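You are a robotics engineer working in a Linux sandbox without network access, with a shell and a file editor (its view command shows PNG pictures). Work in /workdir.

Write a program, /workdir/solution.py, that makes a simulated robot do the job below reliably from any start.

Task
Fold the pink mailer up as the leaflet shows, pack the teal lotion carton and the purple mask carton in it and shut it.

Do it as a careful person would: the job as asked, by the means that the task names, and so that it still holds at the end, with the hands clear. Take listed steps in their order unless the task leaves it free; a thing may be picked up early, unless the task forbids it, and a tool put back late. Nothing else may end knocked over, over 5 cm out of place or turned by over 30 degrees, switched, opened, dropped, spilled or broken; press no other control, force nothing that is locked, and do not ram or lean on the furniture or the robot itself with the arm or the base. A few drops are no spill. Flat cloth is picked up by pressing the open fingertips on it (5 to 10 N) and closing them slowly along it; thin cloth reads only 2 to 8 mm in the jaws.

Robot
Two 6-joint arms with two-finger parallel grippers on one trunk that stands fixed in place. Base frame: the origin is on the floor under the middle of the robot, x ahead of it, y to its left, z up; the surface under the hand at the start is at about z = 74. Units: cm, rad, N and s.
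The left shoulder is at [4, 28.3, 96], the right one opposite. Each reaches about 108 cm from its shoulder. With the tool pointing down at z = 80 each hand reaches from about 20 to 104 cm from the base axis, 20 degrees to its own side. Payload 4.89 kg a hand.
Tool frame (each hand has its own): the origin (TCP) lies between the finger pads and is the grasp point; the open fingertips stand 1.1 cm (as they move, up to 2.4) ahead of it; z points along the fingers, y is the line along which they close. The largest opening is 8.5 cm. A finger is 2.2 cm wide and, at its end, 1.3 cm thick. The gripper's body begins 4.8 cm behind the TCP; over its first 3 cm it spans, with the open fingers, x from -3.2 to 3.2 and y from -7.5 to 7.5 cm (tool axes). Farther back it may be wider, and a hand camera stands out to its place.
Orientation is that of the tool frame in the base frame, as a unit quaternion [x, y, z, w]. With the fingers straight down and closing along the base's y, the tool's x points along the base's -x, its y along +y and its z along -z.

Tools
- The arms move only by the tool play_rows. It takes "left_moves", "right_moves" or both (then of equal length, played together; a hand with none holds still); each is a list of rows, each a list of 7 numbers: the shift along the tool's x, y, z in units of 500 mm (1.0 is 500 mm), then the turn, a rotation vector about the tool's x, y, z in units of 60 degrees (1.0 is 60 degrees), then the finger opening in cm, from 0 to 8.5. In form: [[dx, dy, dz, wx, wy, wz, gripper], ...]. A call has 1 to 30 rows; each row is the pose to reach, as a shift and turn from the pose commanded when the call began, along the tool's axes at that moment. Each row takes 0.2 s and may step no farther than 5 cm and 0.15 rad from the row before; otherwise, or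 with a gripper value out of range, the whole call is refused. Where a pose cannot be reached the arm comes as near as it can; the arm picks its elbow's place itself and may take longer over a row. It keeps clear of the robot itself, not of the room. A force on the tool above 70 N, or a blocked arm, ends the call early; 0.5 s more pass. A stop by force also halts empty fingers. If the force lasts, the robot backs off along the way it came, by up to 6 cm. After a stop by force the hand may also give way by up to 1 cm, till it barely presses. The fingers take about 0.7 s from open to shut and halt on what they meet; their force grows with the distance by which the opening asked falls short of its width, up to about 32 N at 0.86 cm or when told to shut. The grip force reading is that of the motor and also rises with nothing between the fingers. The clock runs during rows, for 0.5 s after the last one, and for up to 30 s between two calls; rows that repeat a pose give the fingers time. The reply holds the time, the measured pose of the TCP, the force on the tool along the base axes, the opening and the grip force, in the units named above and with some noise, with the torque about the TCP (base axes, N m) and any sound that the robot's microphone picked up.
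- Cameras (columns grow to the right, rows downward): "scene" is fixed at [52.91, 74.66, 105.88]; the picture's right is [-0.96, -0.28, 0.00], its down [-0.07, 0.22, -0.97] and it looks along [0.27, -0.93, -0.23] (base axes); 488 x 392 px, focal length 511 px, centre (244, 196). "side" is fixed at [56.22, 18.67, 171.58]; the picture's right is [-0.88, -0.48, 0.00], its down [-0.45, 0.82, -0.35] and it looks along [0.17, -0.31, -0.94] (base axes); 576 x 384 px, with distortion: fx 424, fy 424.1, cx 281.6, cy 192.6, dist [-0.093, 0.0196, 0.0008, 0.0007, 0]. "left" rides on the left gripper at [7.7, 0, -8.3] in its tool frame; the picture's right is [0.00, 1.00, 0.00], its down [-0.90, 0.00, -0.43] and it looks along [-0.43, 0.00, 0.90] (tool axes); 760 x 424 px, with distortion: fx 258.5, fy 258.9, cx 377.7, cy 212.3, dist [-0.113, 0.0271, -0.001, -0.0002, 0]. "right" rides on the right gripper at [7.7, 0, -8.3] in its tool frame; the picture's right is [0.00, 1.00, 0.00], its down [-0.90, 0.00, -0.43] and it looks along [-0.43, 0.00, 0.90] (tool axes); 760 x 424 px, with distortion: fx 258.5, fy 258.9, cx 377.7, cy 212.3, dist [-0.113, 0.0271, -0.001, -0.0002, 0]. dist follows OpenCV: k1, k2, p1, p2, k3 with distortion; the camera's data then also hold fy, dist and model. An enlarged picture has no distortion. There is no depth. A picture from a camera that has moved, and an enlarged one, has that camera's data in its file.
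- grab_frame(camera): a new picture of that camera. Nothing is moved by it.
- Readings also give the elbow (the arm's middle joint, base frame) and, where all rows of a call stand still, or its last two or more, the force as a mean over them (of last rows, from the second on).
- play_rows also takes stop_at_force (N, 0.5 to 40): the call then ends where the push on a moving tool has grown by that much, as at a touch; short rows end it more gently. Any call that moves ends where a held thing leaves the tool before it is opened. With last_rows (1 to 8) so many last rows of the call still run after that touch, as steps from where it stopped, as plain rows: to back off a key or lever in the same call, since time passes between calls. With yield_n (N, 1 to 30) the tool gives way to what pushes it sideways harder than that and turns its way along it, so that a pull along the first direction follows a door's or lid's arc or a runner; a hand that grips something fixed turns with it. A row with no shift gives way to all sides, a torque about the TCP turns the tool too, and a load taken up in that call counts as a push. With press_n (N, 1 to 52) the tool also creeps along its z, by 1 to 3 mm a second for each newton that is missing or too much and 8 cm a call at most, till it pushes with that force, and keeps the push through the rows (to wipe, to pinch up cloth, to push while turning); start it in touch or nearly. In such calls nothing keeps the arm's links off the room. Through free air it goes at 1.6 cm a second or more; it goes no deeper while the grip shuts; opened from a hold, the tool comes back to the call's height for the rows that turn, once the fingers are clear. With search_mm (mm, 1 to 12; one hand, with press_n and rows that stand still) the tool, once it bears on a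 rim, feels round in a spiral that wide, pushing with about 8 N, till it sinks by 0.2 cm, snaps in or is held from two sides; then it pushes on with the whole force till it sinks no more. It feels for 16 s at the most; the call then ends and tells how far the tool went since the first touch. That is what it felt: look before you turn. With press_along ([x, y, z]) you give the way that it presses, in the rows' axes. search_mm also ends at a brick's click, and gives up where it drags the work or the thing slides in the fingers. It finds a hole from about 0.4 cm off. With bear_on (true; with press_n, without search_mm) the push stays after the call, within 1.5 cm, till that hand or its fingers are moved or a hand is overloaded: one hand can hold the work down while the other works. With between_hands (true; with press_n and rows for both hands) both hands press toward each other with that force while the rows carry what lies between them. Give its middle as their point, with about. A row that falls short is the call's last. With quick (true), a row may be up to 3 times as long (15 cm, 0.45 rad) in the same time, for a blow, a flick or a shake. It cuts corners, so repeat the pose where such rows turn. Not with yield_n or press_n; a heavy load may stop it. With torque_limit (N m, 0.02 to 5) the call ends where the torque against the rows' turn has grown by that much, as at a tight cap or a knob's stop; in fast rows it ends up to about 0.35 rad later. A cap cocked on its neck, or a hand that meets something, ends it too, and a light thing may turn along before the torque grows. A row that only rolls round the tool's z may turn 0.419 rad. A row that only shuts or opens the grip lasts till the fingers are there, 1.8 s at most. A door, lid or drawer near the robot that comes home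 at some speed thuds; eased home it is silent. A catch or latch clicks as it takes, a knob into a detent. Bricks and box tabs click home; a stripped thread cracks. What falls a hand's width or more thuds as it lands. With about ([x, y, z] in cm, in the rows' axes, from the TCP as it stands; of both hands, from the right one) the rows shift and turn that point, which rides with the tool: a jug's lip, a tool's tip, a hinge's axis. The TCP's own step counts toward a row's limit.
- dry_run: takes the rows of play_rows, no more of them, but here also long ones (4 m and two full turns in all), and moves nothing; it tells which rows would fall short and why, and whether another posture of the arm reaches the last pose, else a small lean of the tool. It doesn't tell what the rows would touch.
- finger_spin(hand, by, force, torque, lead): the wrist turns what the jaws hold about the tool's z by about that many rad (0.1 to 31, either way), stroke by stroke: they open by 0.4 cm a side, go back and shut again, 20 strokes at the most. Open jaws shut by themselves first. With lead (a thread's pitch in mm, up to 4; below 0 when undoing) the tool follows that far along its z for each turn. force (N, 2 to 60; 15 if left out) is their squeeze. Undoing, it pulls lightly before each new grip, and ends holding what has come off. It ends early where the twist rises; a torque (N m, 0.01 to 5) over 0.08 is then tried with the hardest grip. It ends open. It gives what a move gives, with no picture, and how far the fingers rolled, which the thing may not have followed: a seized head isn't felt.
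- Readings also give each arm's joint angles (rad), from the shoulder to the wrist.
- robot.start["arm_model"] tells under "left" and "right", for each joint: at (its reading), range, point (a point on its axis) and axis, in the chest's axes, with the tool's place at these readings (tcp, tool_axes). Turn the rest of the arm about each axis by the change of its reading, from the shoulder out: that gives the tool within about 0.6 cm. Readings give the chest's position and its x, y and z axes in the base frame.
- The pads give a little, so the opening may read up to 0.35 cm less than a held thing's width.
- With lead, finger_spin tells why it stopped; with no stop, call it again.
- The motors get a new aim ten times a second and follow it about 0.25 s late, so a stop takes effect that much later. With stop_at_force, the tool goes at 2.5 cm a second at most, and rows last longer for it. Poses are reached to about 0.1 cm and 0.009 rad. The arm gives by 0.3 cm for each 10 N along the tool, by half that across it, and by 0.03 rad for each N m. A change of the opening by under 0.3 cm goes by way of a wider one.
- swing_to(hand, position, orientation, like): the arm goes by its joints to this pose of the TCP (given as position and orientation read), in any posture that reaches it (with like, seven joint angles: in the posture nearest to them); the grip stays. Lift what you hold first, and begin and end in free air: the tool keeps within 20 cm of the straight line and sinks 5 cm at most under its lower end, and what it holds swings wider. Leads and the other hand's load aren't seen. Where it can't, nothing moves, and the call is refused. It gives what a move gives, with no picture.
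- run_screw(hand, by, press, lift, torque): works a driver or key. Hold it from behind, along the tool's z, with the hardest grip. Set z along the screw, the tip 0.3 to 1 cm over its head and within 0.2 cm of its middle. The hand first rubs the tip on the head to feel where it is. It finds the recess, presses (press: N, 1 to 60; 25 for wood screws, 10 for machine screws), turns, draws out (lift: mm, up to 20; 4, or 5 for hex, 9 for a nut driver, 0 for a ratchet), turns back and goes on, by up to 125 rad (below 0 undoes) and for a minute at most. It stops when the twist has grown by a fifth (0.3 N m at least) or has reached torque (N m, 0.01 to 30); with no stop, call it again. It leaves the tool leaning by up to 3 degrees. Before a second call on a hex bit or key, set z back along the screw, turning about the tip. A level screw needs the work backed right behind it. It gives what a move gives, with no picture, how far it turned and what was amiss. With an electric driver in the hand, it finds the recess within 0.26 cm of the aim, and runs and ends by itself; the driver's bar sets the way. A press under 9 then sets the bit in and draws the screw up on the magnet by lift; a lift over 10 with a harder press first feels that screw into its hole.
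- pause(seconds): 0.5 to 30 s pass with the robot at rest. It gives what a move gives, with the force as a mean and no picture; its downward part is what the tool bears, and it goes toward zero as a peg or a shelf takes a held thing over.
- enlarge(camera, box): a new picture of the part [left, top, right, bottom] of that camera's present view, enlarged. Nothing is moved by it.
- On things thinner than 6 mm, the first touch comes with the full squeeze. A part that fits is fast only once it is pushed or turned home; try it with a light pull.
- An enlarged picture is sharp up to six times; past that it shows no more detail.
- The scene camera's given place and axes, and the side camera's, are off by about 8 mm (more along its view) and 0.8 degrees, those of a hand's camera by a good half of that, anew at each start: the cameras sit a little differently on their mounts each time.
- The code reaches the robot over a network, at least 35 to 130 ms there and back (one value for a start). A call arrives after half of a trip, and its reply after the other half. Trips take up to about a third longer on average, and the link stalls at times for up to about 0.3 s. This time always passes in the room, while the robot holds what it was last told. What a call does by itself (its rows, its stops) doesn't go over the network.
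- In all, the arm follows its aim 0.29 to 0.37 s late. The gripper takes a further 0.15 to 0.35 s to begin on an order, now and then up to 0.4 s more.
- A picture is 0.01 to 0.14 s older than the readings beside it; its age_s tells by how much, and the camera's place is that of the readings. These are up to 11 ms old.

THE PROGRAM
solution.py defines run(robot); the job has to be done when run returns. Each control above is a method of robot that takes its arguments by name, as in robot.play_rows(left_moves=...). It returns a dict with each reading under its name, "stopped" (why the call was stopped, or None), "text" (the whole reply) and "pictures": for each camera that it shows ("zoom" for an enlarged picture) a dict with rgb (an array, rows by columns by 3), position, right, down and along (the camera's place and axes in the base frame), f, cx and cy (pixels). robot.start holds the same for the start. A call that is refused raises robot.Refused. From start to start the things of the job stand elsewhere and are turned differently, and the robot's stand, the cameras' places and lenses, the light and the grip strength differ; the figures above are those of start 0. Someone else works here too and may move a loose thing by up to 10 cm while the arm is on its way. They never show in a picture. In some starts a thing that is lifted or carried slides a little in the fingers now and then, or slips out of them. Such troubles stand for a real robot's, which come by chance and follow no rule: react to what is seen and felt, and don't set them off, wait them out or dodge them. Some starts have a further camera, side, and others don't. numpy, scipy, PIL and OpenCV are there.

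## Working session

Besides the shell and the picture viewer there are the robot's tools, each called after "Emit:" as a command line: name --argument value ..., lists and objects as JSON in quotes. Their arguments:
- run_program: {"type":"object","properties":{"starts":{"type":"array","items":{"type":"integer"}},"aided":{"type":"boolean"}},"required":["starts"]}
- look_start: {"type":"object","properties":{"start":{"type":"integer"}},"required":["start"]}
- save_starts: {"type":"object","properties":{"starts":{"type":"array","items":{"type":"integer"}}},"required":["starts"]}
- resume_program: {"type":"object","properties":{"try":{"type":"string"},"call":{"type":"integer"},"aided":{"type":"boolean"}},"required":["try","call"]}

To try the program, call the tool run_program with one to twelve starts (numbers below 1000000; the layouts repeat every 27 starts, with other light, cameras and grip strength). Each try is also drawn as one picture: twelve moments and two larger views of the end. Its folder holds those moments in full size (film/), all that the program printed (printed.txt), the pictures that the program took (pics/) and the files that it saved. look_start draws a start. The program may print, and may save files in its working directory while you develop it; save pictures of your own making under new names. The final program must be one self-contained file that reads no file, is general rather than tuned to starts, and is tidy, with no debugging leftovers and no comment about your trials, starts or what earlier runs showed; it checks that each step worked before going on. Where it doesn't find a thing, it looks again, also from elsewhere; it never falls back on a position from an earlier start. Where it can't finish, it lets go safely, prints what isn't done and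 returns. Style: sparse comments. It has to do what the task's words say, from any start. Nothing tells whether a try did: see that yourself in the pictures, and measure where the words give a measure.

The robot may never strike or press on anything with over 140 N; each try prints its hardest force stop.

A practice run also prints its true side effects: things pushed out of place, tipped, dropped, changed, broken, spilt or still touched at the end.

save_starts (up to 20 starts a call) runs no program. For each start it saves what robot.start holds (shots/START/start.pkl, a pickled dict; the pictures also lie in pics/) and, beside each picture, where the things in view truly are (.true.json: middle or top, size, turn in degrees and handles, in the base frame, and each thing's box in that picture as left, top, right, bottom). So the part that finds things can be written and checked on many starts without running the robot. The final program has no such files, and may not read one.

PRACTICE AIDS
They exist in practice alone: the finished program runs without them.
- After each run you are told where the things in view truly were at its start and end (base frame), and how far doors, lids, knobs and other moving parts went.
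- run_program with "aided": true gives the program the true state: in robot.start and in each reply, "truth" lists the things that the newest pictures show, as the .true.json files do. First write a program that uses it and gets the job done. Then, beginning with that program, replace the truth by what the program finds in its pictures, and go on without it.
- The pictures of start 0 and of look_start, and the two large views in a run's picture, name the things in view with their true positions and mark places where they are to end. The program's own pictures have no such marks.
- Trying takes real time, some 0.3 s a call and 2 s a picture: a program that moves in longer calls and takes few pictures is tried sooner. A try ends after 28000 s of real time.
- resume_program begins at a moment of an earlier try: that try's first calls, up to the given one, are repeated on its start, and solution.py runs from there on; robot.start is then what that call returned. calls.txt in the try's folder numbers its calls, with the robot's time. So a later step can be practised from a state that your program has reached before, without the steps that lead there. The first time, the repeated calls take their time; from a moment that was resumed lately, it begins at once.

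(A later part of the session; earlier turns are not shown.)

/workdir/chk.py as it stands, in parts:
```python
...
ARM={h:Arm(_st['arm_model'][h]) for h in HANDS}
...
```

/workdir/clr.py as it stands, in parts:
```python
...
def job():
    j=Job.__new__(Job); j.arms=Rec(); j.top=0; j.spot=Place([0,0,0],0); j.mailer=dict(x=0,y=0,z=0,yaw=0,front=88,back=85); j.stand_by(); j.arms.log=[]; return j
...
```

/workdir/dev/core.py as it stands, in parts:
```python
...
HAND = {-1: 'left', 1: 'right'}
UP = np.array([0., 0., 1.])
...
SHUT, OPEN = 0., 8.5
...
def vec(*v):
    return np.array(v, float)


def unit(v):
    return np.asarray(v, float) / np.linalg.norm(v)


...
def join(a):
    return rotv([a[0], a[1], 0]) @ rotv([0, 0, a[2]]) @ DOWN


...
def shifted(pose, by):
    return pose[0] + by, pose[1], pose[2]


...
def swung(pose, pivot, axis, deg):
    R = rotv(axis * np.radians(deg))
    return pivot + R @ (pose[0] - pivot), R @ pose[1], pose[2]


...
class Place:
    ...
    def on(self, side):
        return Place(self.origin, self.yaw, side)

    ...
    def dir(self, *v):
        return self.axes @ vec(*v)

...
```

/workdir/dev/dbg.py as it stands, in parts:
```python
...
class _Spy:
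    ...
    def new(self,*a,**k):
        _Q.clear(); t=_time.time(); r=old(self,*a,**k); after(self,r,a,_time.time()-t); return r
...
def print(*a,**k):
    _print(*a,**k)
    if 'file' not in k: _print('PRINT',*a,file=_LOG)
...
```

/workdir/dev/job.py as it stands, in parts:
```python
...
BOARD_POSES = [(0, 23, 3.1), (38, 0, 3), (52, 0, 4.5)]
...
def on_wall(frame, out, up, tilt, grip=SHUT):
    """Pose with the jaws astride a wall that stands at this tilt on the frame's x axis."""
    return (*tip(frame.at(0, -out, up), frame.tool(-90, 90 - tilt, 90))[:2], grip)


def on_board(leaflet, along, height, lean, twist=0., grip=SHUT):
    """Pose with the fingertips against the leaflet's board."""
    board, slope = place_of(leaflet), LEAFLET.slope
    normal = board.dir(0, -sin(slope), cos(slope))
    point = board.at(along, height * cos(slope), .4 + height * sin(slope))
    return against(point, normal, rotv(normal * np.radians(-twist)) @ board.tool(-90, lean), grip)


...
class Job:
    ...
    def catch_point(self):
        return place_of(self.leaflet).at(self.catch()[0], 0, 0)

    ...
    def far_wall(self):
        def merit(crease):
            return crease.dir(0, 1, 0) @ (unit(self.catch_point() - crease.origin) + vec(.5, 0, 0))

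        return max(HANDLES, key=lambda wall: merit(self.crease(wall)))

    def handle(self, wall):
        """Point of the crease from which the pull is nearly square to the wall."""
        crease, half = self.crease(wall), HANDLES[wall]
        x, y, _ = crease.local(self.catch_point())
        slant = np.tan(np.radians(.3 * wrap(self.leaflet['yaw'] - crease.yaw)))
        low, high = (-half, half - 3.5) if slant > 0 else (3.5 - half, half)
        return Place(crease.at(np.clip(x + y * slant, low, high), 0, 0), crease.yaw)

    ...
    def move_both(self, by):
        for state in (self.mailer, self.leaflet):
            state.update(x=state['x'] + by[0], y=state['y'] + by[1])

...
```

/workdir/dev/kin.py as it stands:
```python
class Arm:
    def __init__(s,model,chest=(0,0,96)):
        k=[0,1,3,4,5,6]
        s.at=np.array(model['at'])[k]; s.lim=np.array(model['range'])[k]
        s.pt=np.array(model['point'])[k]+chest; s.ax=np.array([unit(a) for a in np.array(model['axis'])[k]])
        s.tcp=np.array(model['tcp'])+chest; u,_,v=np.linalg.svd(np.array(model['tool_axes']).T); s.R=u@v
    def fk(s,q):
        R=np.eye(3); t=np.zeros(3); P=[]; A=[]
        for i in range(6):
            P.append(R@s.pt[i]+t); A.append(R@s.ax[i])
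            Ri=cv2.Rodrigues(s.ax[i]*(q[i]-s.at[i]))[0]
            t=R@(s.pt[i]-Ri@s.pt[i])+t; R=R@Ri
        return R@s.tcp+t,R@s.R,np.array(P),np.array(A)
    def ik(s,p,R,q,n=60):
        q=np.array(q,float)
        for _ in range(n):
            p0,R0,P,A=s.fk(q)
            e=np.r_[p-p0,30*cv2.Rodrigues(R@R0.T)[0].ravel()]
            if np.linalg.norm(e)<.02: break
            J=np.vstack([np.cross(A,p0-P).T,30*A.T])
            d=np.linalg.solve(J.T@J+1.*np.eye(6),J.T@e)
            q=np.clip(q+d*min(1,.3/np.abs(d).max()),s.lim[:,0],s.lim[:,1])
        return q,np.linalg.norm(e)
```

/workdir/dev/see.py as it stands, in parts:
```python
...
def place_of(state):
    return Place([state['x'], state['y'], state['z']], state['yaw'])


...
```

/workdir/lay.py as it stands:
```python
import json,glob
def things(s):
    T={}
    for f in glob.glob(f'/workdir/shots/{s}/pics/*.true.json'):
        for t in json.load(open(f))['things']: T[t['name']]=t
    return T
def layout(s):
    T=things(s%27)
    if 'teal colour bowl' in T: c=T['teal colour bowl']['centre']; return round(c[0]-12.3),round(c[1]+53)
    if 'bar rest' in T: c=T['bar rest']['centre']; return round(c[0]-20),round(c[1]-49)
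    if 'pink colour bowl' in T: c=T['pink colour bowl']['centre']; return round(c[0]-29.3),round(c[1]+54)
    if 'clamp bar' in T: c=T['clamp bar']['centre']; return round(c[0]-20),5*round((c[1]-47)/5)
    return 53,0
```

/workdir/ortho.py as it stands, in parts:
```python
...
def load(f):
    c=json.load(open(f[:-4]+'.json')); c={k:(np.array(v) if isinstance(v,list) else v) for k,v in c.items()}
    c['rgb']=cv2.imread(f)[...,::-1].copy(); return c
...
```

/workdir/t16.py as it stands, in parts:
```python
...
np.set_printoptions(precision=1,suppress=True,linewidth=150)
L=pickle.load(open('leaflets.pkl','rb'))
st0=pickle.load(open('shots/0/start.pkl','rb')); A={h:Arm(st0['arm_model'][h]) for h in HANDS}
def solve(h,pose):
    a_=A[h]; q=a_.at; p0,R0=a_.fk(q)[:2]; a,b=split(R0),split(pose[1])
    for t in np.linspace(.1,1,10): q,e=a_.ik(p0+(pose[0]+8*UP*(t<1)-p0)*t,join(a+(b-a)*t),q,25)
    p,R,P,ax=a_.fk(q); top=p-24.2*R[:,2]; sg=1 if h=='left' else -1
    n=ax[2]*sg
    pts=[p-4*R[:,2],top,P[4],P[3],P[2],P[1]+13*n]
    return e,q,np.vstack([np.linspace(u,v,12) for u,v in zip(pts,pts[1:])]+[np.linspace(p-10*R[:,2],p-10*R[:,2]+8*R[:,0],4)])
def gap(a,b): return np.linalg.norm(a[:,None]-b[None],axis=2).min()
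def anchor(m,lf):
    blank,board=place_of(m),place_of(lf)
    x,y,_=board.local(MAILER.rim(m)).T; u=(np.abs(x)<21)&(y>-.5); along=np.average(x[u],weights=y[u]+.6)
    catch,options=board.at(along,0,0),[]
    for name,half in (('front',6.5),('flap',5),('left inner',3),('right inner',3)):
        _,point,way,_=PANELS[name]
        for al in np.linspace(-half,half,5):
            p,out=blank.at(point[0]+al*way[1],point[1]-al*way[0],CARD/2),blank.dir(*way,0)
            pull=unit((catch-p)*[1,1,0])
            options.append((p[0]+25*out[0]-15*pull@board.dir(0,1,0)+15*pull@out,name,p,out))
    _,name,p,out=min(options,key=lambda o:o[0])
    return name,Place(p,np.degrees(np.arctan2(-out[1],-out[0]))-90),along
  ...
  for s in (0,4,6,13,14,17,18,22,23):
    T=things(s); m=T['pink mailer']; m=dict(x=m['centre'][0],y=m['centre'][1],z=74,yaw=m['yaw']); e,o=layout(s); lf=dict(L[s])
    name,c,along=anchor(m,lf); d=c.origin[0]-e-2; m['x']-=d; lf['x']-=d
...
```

```bash
cd /workdir && ls runs/062_start0/pics | grep -E "left.png|scene.png" | tr '\n' ' '; echo; ls runs/062_start6/pics | grep -E "right.png|scene.png" | tr '\n' ' '; grep -E "SNAP" runs/062_start0/log.txt runs/062_start6/log.txt | cut -c1-200 | head -8
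```

```text
000_left.png 000_scene.png 002_left.png 006_left.png 010_left.png 022_left.png 026_left.png 041_left.png 070_scene.png 077_left.png 104_scene.png 111_left.png 139_scene.png 145_left.png 187_scene.png 193_left.png 230_scene.png 236_left.png 274_scene.png 280_left.png 
000_right.png 000_scene.png 003_right.png 007_right.png 011_right.png 022_right.png 026_right.png 039_right.png 060_scene.png 067_right.png 093_scene.png 100_right.png 115_scene.png 122_right.png 124_right.png 131_right.png 138_right.png 140_right.png 147_right.png 154_right.png 162_right.png 166_right.png 169_right.png 174_right.png 181_right.png 189_right.png 192_right.png 199_right.png 207_right.png 214_right.png 221_right.png 224_right.png 228_right.png 231_right.png runs/062_start0/log.txt:  SNAP #54 q0.10 [56.71 -2.74] -79.8 F=100 TRUE [55.9, -2.1, 79.0] -78 t20 F=86 B=5 T=9
runs/062_start0/log.txt:  SNAP #83 q0.58 [49.85 -2.56] -92.2 F=93 rfe=-2 TRUE [50.2, -3.5, 76.6] -90 t10 F=92 B=3 L=3 T=5
runs/062_start0/log.txt:  SNAP #114 q0.05 [54.11 -7.52] -76.4 F=100 rfe=1 TRUE [52.2, -10.6, 77.5] -97 t12 F=92 B=2 L=3 T=8
runs/062_start0/log.txt:  SNAP #157 q0.11 [59.60 -3.97] -80.6 F=95 lfe=3 TRUE [61.0, -1.1, 82.4] -99 t18 F=87 B=1 L=2 T=11
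runs/062_start0/log.txt:  SNAP #197 q0.33 [53.23 3.39] -105.2 F=108 rfe=2 TRUE [58.0, 1.6, 82.8] -107 t19 F=88 B=1 L=2 T=12
runs/062_start0/log.txt:  SNAP #238 q0.50 [49.59 0.08] -107.1 F=116 rfe=3 lfe=-1 TRUE [58.8, 3.6, 86.6] -109 t26 F=85 B=1 L=1 T=16 rw=25
runs/062_start6/log.txt:  SNAP #49 q0.05 [60.24 -2.91] -107.9 F=100 TRUE [54.1, 1.1, 78.9] -100 t19 F=86 B=5 T=9 rw=1
runs/062_start6/log.txt:  SNAP #76 q0.06 [59.68 -3.49] -112.2 F=100 TRUE [52.2, -0.5, 83.2] -93 t31 F=80 B=4 T=21 ro=-1 rw=1
```

```bash
cd /workdir && python3 - <<'E'
from PIL import Image
d='runs/062_start0/pics/'
out=Image.new('RGB',(1520,1272))
for i,f in enumerate(('041_left.png','077_left.png','111_left.png','145_left.png')): out.paste(Image.open(d+f),(760*(i%2),424*(i//2)))
for i,f in enumerate(('070_scene.png','104_scene.png')): out.paste(Image.open(d+f).crop((60,120,400,310)).resize((758,424),Image.LANCZOS),(760*i,848))
out.save('m.png')
E
```

```text
(no output)
```

View /workdir/m.png

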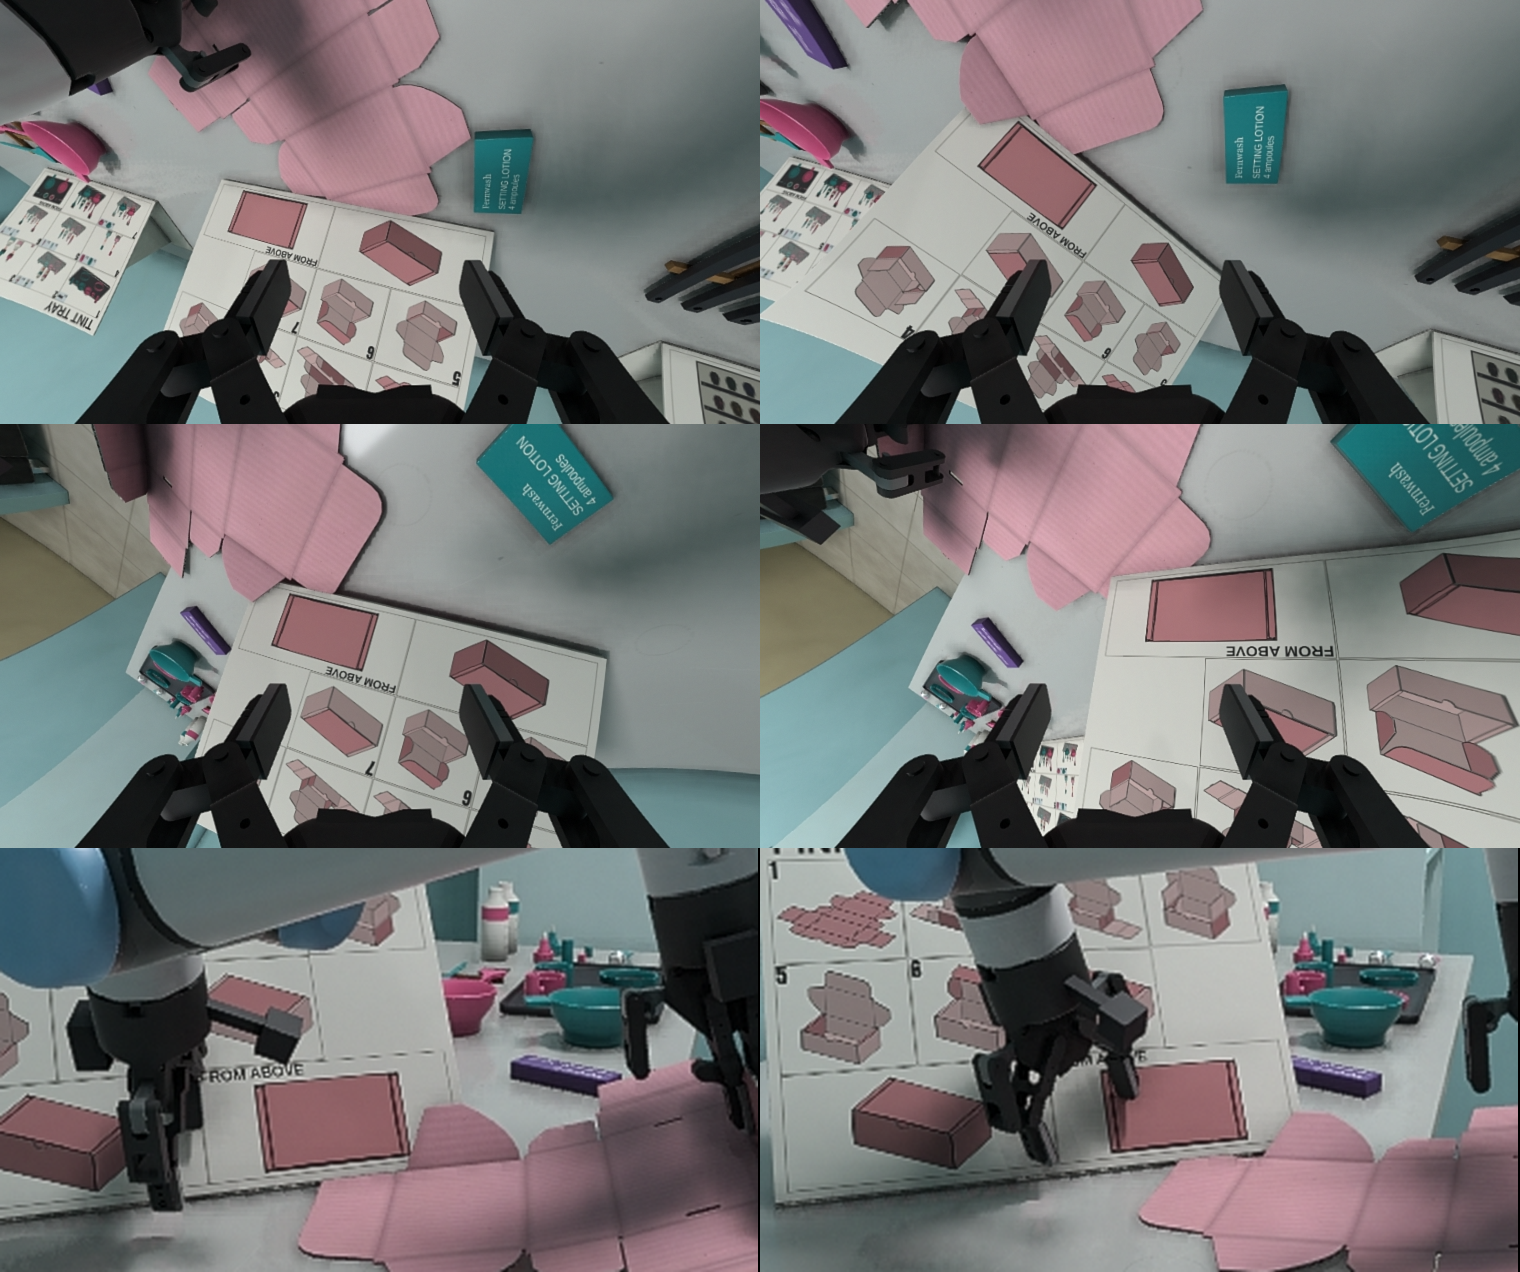

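```bash
cd /workdir
cat > t20.py <<'E'
__name__='x'; exec(open('clr.py').read())
from lay import things,layout
import pickle; L=pickle.load(open('leaflets.pkl','rb'))
A=ARM; _s=open('t16.py').read(); exec(_s[_s.index('def solve'):_s.index('def anchor')])
for s in (0,4,6,13,14,17,18,22,23):
    T=things(s); m=T['pink mailer']; j=job(); j.top=74; j.edge=layout(s)[0]
    j.mailer=dict(x=m['centre'][0],y=m['centre'][1],z=74,yaw=m['yaw']); j.leaflet=dict(L[s]); j.home=dict(L[s]); j.leaflet['z']=j.home['z']=74
    if s==6: j.mailer.update(x=60.8,y=-3.3,yaw=-108); j.leaflet.update(x=83.6,y=0.1,yaw=-78.1)
    if s==13: j.mailer.update(x=60,y=2,yaw=-141); j.leaflet.update(x=79.4,y=3.9,yaw=-107.9)
    wall=j.far_wall(); along=j.catch()[0]
    j.move_both(vec(j.edge+3.5-j.handle(wall).origin[0],0,0)); h=j.handle(wall)
    catch=j.catch_point(); way=unit((catch-h.origin)*[1,1,0]); ahead=place_of(j.leaflet).dir(0,1,0)
    skew=(j.leaflet['yaw']-h.yaw+45)%90-45
    print(s,wall,h.origin[:2].round(),'catch',catch[:2].round(),'skew %.0f'%skew,end=' ')
    for side in HAND:
        level=shifted(on_wall(h.on(side),0,0,100),-4*way)
        print('|',HAND[side],end=' ')
        for lean,tw,ht in BOARD_POSES[:1 if wall=='front' else 2]:
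            p=on_board(j.leaflet,np.clip(along,-15.5,15.5),ht,lean,-tw*side,OPEN); b=solve(HAND[-side],p)
            g=[]
            for sw in (0,skew/2,skew):
                a=solve(HAND[side],swung(level,catch,UP,sw)); g.append('%.0f'%gap(a[2],b[2])+'?'*int(a[0]>.1))
            print('/'.join(g)+('!%.0f'%b[0] if b[0]>.1 else ''),end=' ')
    print()
E
python3 t20.py
```

```text
0 front [62. -9.] catch [88.  2.] skew -30 | left 17/20/23 | right 24/22/19 
4 left inner [57.  5.] catch [89. -8.] skew 27 | left 30/28/24 19/15/14 | right 19/26/29 10/14/16 
6 front [56. -1.] catch [85. -6.] skew 30 | left 25/21/17 | right 19/23/24 
13 front [56.  6.] catch [ 75. -11.] skew 33 | left 20/19/17 | right 12/16/19 
14 right inner [66. 23.] catch [99. 12.] skew 12 | left 27/25/23!51 20/17/15!29 | right 13/17/20!28 8/11/12 
17 front [61. 13.] catch [87. 14.] skew -22 | left 18/19/19 | right 19/17/15 
18 left inner [56. -9.] catch [ 91. -17.] skew 20 | left 29/25/20 16/15/12 | right 20/22/24!39 14/15/18!3 
22 front [57.  0.] catch [82.  6.] skew -30 | left 16/20/21 | right 22/19/16 
23 front [56. 24.] catch [81.  9.] skew -43 | left 26/28/31? | right 13/8?/20? 
```

```bash
cd /workdir; wc -l dev/*.py | tail -30; grep -n "^def \|^class \|^    def " dev/job.py
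```

```text
  1359 dev/fallback_053.py
  1031 dev/job.py
   755 dev/job_v44.py
   812 dev/job_v47.py
   818 dev/job_v53.py
   885 dev/job_v54.py
   942 dev/job_v58.py
   958 dev/job_v59.py
   993 dev/job_v60.py
  1019 dev/job_v61.py
    23 dev/kin.py
    76 dev/lib0.py
    12 dev/main.py
    18 dev/p1.py
    14 dev/s1.py
    10 dev/s2.py
   327 dev/see.py
   320 dev/see_v53.py
   311 dev/steps.py
   311 dev/steps_old.py
     6 dev/x1.py
    14 dev/x2.py
    59 dev/x3.py
    56 dev/x4.py
    65 dev/x5.py
    47 dev/x6.py
    61 dev/x7.py
    82 dev/x8.py
    98 dev/x9.py
 12056 total
15:def flap_crease(lid):
19:def on_wall(frame, out, up, tilt, grip=SHUT):
24:def on_board(leaflet, along, height, lean, twist=0., grip=SHUT):
32:def within_reach(side, p):
36:def on_side(side, angles):
40:def looseness(state):
54:def near(a, b, distance, angle):
58:class Job:
59:    def __init__(self, robot):
67:    def look(self, *hands):
70:    def tour(self, stops):
77:    def survey(self):
105:    def see_leaflet(self, views):
114:    def see_carton(self, carton, views, radius):
126:    def find_carton(self, carton, views):
130:    def see_mailer(self, views, options=({},), radius=14, good=.55):
147:    def locate(self, *options):
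158:    def confirm(self, *hands):
167:    def glance(self, side, *options):
175:    def stand_by(self, *sides):
179:    def retreat(self):
196:    def persist(self, what, step, done, tries=3):
209:    def grasps(self, carton, state, leans):
216:    def grasp_pose(self, carton, state, yaw, lean):
220:    def choose_grasp(self, carton, state, leans):
226:    def pick(self, carton, leans):
251:    def work_zone(self):
264:    def park(self, carton, zone):
283:    def set_aside(self, carton, zone):
293:    def clear_way(self):
304:    def put_in(self, carton):
326:    def is_inside(self, carton, box):
336:    def pack(self, carton):
348:    def catch(self, beyond=-.5):
359:    def catch_point(self):
362:    def crease(self, wall):
367:    def far_wall(self):
373:    def handle(self, wall):
381:    def see_both(self):
387:    def shortfall(self, wall):
391:    def draw_out(self, wall):
409:    def take_wall(self, wall, side):
432:    def retake_wall(self, frame):
440:    def seat(self, frame):
445:    def move_both(self, by):
449:    def draw_by(self, distance):
455:    def watch(self, along):
467:    def reach_board(self, poses):
480:    def strain(self, rise):
521:    def pull_free(self):
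557:    def room(self):
562:    def push_leaflet(self):
570:    def flatten(self, wall):
583:    def free_blank(self):
605:    def plan_stroke(self, blank, goal, haste=1):
630:    def slide(self, goal, caught=False):
648:    def bring_to_edge(self):
667:    def carry(self):
687:    def put_in_place(self, depth=3.5, angle=9):
698:    def pinch(self, hand):
702:    def hold_front(self, side, slack=3., height=2.8, opening=4.5):
715:    def hold_top(self, side):
723:    def lift_off(self, hand):
727:    def let_go(self, hand, opening=4.5, back=9):
733:    def fold_wall(self, wall):
760:    def raise_wall(self, wall):
775:    def fold_ears(self, frame):
800:    def turn_ears_in(self, side):
811:    def right_back_wall(self, frame):
823:    def nudge_ears(self, frame):
833:    def roll_side(self, frame):
879:    def press_home(self, frame):
886:    def lock_side(self, side):
903:    def fold_wing(self, frame):
922:    def turn_wing_in(self, side):
931:    def lid_angle(self):
934:    def fold_flap(self, frame):
953:    def shut_lid(self, frame):
980:    def right_front_wall(self, frame):
989:    def close(self):
1006:    def steps(self):
1021:def run(robot):
```

```bash
cd /workdir; cat mk.sh
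```

```text
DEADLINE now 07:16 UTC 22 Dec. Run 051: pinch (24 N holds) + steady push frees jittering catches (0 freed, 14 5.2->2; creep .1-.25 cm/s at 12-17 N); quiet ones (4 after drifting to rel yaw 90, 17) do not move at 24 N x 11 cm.
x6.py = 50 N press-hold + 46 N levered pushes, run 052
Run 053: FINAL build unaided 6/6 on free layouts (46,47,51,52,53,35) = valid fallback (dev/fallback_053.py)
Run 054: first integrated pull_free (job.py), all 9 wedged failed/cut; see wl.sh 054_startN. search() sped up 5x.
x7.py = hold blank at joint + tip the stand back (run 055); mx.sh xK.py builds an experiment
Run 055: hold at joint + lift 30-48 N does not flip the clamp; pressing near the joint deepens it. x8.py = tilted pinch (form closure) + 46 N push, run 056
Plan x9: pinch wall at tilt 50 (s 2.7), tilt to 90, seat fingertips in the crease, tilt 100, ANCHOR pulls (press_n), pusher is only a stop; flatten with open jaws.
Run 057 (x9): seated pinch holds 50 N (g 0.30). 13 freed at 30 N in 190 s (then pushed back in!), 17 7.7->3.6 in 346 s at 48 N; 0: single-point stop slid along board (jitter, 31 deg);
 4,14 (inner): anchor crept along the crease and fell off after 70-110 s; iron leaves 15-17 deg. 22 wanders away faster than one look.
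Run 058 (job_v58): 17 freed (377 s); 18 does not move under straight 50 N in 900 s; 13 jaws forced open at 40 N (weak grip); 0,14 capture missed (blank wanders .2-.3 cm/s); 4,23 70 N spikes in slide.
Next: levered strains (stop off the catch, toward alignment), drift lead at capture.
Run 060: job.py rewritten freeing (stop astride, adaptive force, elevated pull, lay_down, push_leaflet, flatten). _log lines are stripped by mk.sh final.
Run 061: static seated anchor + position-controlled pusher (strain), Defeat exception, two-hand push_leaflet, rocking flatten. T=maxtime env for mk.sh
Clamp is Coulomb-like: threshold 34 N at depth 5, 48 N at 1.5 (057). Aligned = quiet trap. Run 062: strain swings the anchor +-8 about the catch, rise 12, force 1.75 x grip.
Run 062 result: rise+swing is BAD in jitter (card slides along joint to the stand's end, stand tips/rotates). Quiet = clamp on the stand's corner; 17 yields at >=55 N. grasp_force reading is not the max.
#!/bin/bash
# mk.sh FIRST LAST [job.pkl] -> debug build ; mk.sh final
cd /workdir
if [ "$1" = final ]; then cat dev/core.py dev/see.py dev/job.py | grep -v "^ *_log(" > solution.py; else
cat dev/core.py dev/see.py dev/job.py dev/dbg.py > solution.py
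python3 - "$@" >> solution.py <<'P'
import sys,zlib
import os; a=sys.argv; print(f'FIRST,LAST,MAXCALLS,MAXTIME={a[1]},{a[2]},{os.environ.get("N",900)},{os.environ.get("T",9999)}')
print('import zlib; RESUME=zlib.decompress(%r)'%zlib.compress(open(a[3],'rb').read()) if len(a)>3 else 'RESUME=None')
P
fi
python3 -m py_compile solution.py
```

```bash
cd /workdir; sed -n 1,205p dev/job.py
```

```text
SURVEY = [((22, 62, 37), (-90, 10, 0)), ((22, 76, 34), (0, 0, 90)), ((22, 76, 34), (0, 0, -90))]
SECOND_SURVEY = [((36, 60, 40), (-90, 15, 0)), ((13, 64, 41), (-90, 15, 0)), ((34, 72, 37), (0, 0, 90))]
PRESS_POINTS = [(18.5, 0), (-18.5, 0), (12, 0), (-12, 0), (0, -8.5), (6, -8.5), (-6, -8.5), (0, 23.5),
                (5, 18.5), (-5, 18.5), (0, 13), (6, 8), (-6, 8), (6, 0), (-6, 0)]
MIDDLE = (0, 4.5, 0)
HANDLES = {'front': 6, 'left inner': 2.5, 'right inner': 2.5}
BOARD_POSES = [(0, 23, 3.1), (38, 0, 3), (52, 0, 4.5)]
FREE = {'x': 9, 'y': 9, 'yaw': 20}
ROLLED = {'outer': 90, 'top': 84, 'inner': 96, 'front ear': 90, 'back ear': 90}
LIDS = [{'lid': a, 'flap': b} for a, b in ((90, 88), (0, 45), (30, 50), (58, 65), (0, 0), (25, 0), (55, 0))]


def flap_crease(lid):
    return vec(5.3 - 9.96 * sin(lid), 6.22 + 9.96 * cos(lid))


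def on_wall(frame, out, up, tilt, grip=SHUT):
    """Pose with the jaws astride a wall that stands at this tilt on the frame's x axis."""
    return (*tip(frame.at(0, -out, up), frame.tool(-90, 90 - tilt, 90))[:2], grip)


def on_board(leaflet, along, height, lean, twist=0., grip=SHUT):
    """Pose with the fingertips against the leaflet's board."""
    board, slope = place_of(leaflet), LEAFLET.slope
    normal = board.dir(0, -sin(slope), cos(slope))
    point = board.at(along, height * cos(slope), .4 + height * sin(slope))
    return against(point, normal, rotv(normal * np.radians(-twist)) @ board.tool(-90, lean), grip)


def within_reach(side, p):
    return np.hypot(p[0] - 4, p[1] + 28.3 * side) < 91


def on_side(side, angles):
    return {f'{HAND[side]} {part}': angle for part, angle in angles.items()}


def looseness(state):
    """How far each entry of the mailer's state may be from what is expected."""
    spread = dict(FREE)
    for wall in ('front', 'back'):
        if state.get(wall):
            spread[wall] = 8
            spread.update({f'{h} {wall} ear': 12 for h in HANDS if not state.get(h + ' outer')})
    if state.get('back'):
        spread.update({part: 12 if abs(state.get(part, 0)) > 20 else 2 for part in ('lid', 'flap', 'left wing', 'right wing')})
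    spread.update({h + ' outer': 4 for h in HANDS if state.get(h + ' outer')})
    spread.update({h + ' inner': 10 for h in HANDS if state.get(h + ' inner') and not state.get(h + ' outer')})
    return spread


def near(a, b, distance, angle):
    return np.linalg.norm((a.origin - b.origin)[:2]) < distance and abs(wrap(a.yaw - b.yaw)) < angle


class Job:
    def __init__(self, robot):
        self.robot, self.arms = robot, Arms(robot)
        self.cameras = {h: Camera() for h in HANDS}
        self.top, self.cartons, self.strength = 74., {}, 1.75
        self.spot = self.mailer = self.leaflet = self.taken = self.grasp = None

    # Looking

    def look(self, *hands):
        return [View(self.robot.grab_frame(camera=h)['pictures'][h], self.cameras[h]) for h in hands or HANDS]

    def tour(self, stops):
        views, floor = [], Place([0, 0, self.top])
        for point, lean in stops:
            self.arms.both(*([tip(floor.on(side).at(*point), floor.on(side).tool(*lean))] for side in HAND), step=4.5, settle=2)
            views += self.look()
        return views

    def survey(self):
        """Find the blank, calibrate both hand cameras on its outline, then find the rest."""
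        anywhere = {'x': 78, 'y': 0, 'z': self.top, 'yaw': 0}
        for stops in (SURVEY, SECOND_SURVEY, SURVEY):
            views = self.tour(stops)
            for camera in self.cameras.values():
                camera.mount = np.zeros(6)
            guess = search(MAILER, views, anywhere, np.arange(52, 102, 2.5), np.arange(-40, 41, 2.5), np.arange(0, 360, 10))
            self.mailer, quality = fit(MAILER, views, guess, FREE, calibrate=True)
            self.edge = table_edge(views, self.top)
            if quality > .65 and self.edge:
                break
        else:
            raise Trouble('the flat mailer or the table edge is not found')
        self.see_leaflet(views)
        self.home = self.leaflet and dict(self.leaflet)
        known = Plan.cover(MAILER, self.mailer)
        for carton in (TEAL, PURPLE):
            self.cartons[carton] = anywhere
            self.find_carton(carton, views)
            known |= Plan.cover(carton, self.cartons[carton])
        self.clutter = Plan.clutter(views, self.top, known) & (Plan.x > self.edge + 1)
        blocked = Plan.y[self.clutter & (Plan.x < self.edge + 28) & (Plan.distance(known) > 4)]
        right, left = blocked[blocked < -15].max(initial=-75), blocked[blocked > 15].min(initial=75)
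        centre = np.clip(0, right + 41, left - 41) if left - right > 82 else (left + right) / 2
        self.spot = Place([self.edge + 7.6, centre, self.top], -90)
        self.reversed = Place([max(self.edge + 12.5, 72.5), centre, self.top], 90)

    def see_leaflet(self, views):
        guess = self.leaflet or {'x': self.edge + 43, 'y': 0, 'z': self.top, 'yaw': -90}
        xs, ys = (np.arange(-r, r + 1, 1.5) for r in ((12, 12) if self.leaflet else (19.5, 42)))
        guess = search(LEAFLET, views, guess, guess['x'] + xs, guess['y'] + ys, np.arange(-135, -44, 5))
        found, quality = fit(LEAFLET, views, guess, FREE)
        if quality > .5:
            self.leaflet = found
        return quality > .5

    def see_carton(self, carton, views, radius):
        state = self.cartons[carton]
        for wide in (False, True):
            if wide:
                xs, ys = (np.arange(max(state[k] - radius, a), min(state[k] + radius, b), 1.5) for k, a, b in (('x', 50, 112), ('y', -62, 62)))
                state = search(carton, views, state, xs, ys, np.arange(0, 180, 15))
            found, quality = fit(carton, views, state, FREE, reaches=(9, 6, 4, 3, 3))
            if quality > .45 and agreement(carton, views, found) > 9:
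                self.cartons[carton] = found
                return True
        return False

    def find_carton(self, carton, views):
        if not (self.see_carton(carton, views, 70) or any(self.see_carton(carton, self.tour(s), 70) for s in (SECOND_SURVEY, SURVEY))):
            raise Trouble(f'the {carton.name} is not found')

    def see_mailer(self, views, options=({},), radius=14, good=.55):
        """Fit each set of crease angles and keep the one that the pictures bear out, the first if in doubt."""
        for wide in (False, True):
            fits = []
            for option in options:
                guess = {**self.mailer, **option}
                if wide:
                    steps = np.arange(-radius, radius + 1, 2.)
                    guess = search(MAILER, views, guess, guess['x'] + steps, guess['y'] + steps, guess['yaw'] + np.arange(-48, 49, 6))
                state, quality = fit(MAILER, views, guess, looseness(guess))
                fits.append((agreement(MAILER, views, state) + 4 * (not fits), quality, state))
            _, quality, state = max(fits, key=lambda f: f[0])
            if quality > good:
                self.mailer = state
                return True
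        return False

    def locate(self, *options):
        """Stand by and find the mailer; from elsewhere if that fails."""
        self.stand_by()
        self.views = self.look()
        if not self.see_mailer(self.views, options or ({},)):
            self.views = self.tour(SECOND_SURVEY)
            self.stand_by()
            if not self.see_mailer(self.views, options or ({},), 24):
                raise Trouble('the mailer is not found in the shape expected')
        return place_of(self.mailer)

    def confirm(self, *hands):
        """The mailer's place once it is held; it must not have been moved since the last look."""
        before = place_of(self.mailer)
        if not self.see_mailer(self.look(*hands)):
            return before
        if not near(before, place_of(self.mailer), 1.6, 6):
            raise Trouble('the mailer has moved')
        return place_of(self.mailer)

    def glance(self, side, *options):
        """Look with one hand while the other holds on."""
        self.stand_by(side)
        if not self.see_mailer(self.look(HAND[side]), options):
            raise Trouble('the mailer is not seen')

    # Common moves

    def stand_by(self, *sides):
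        frames = [self.spot.on(side) for side in sides or HAND]
        self.arms.rest({HAND[f.side]: [tip(f.at(25, -8, 22), f.tool(-20, 25))] for f in frames})

    def retreat(self):
        """Put back what was taken, let go and back both hands out along their fingers, then up."""
        arms = self.arms
        if self.taken and arms.opening(self.taken[0]) > 2.5:
            hand, pose = self.taken
            rise = max(self.top + 11 - arms.aim[hand][0][2], 0)
            arms.move({hand: [shifted(arms.aim[hand], rise * UP), shifted(pose, 10 * UP), shifted(pose, 1.5 * UP)]}, step=2)
            arms.touch(hand, pose)
        self.taken = None
        for hand in sorted(HANDS, key=lambda h: -arms.aim[h][0][2]):
            p, R = arms.pose(hand)
            arms.aim[hand] = p, R, arms.aim[hand][2]
            if .1 < arms.opening(hand) < 6:
                arms.move({hand: [(p, R, max(arms.opening(hand) + 1, 2.5))]}, settle=2)
            out = backed(arms.aim[hand], 7)
            arms.move({hand: [out, shifted(out, UP * np.clip(self.top + 26 - out[0][2], 0, 16))]}, step=2)

    def persist(self, what, step, done, tries=3):
        for _ in range(tries):
            try:
                step()
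            except Trouble as trouble:
                print(f'{what}: {trouble}')
                self.retreat()
            if done():
                return
        raise Defeat(f'could not {what}')
```

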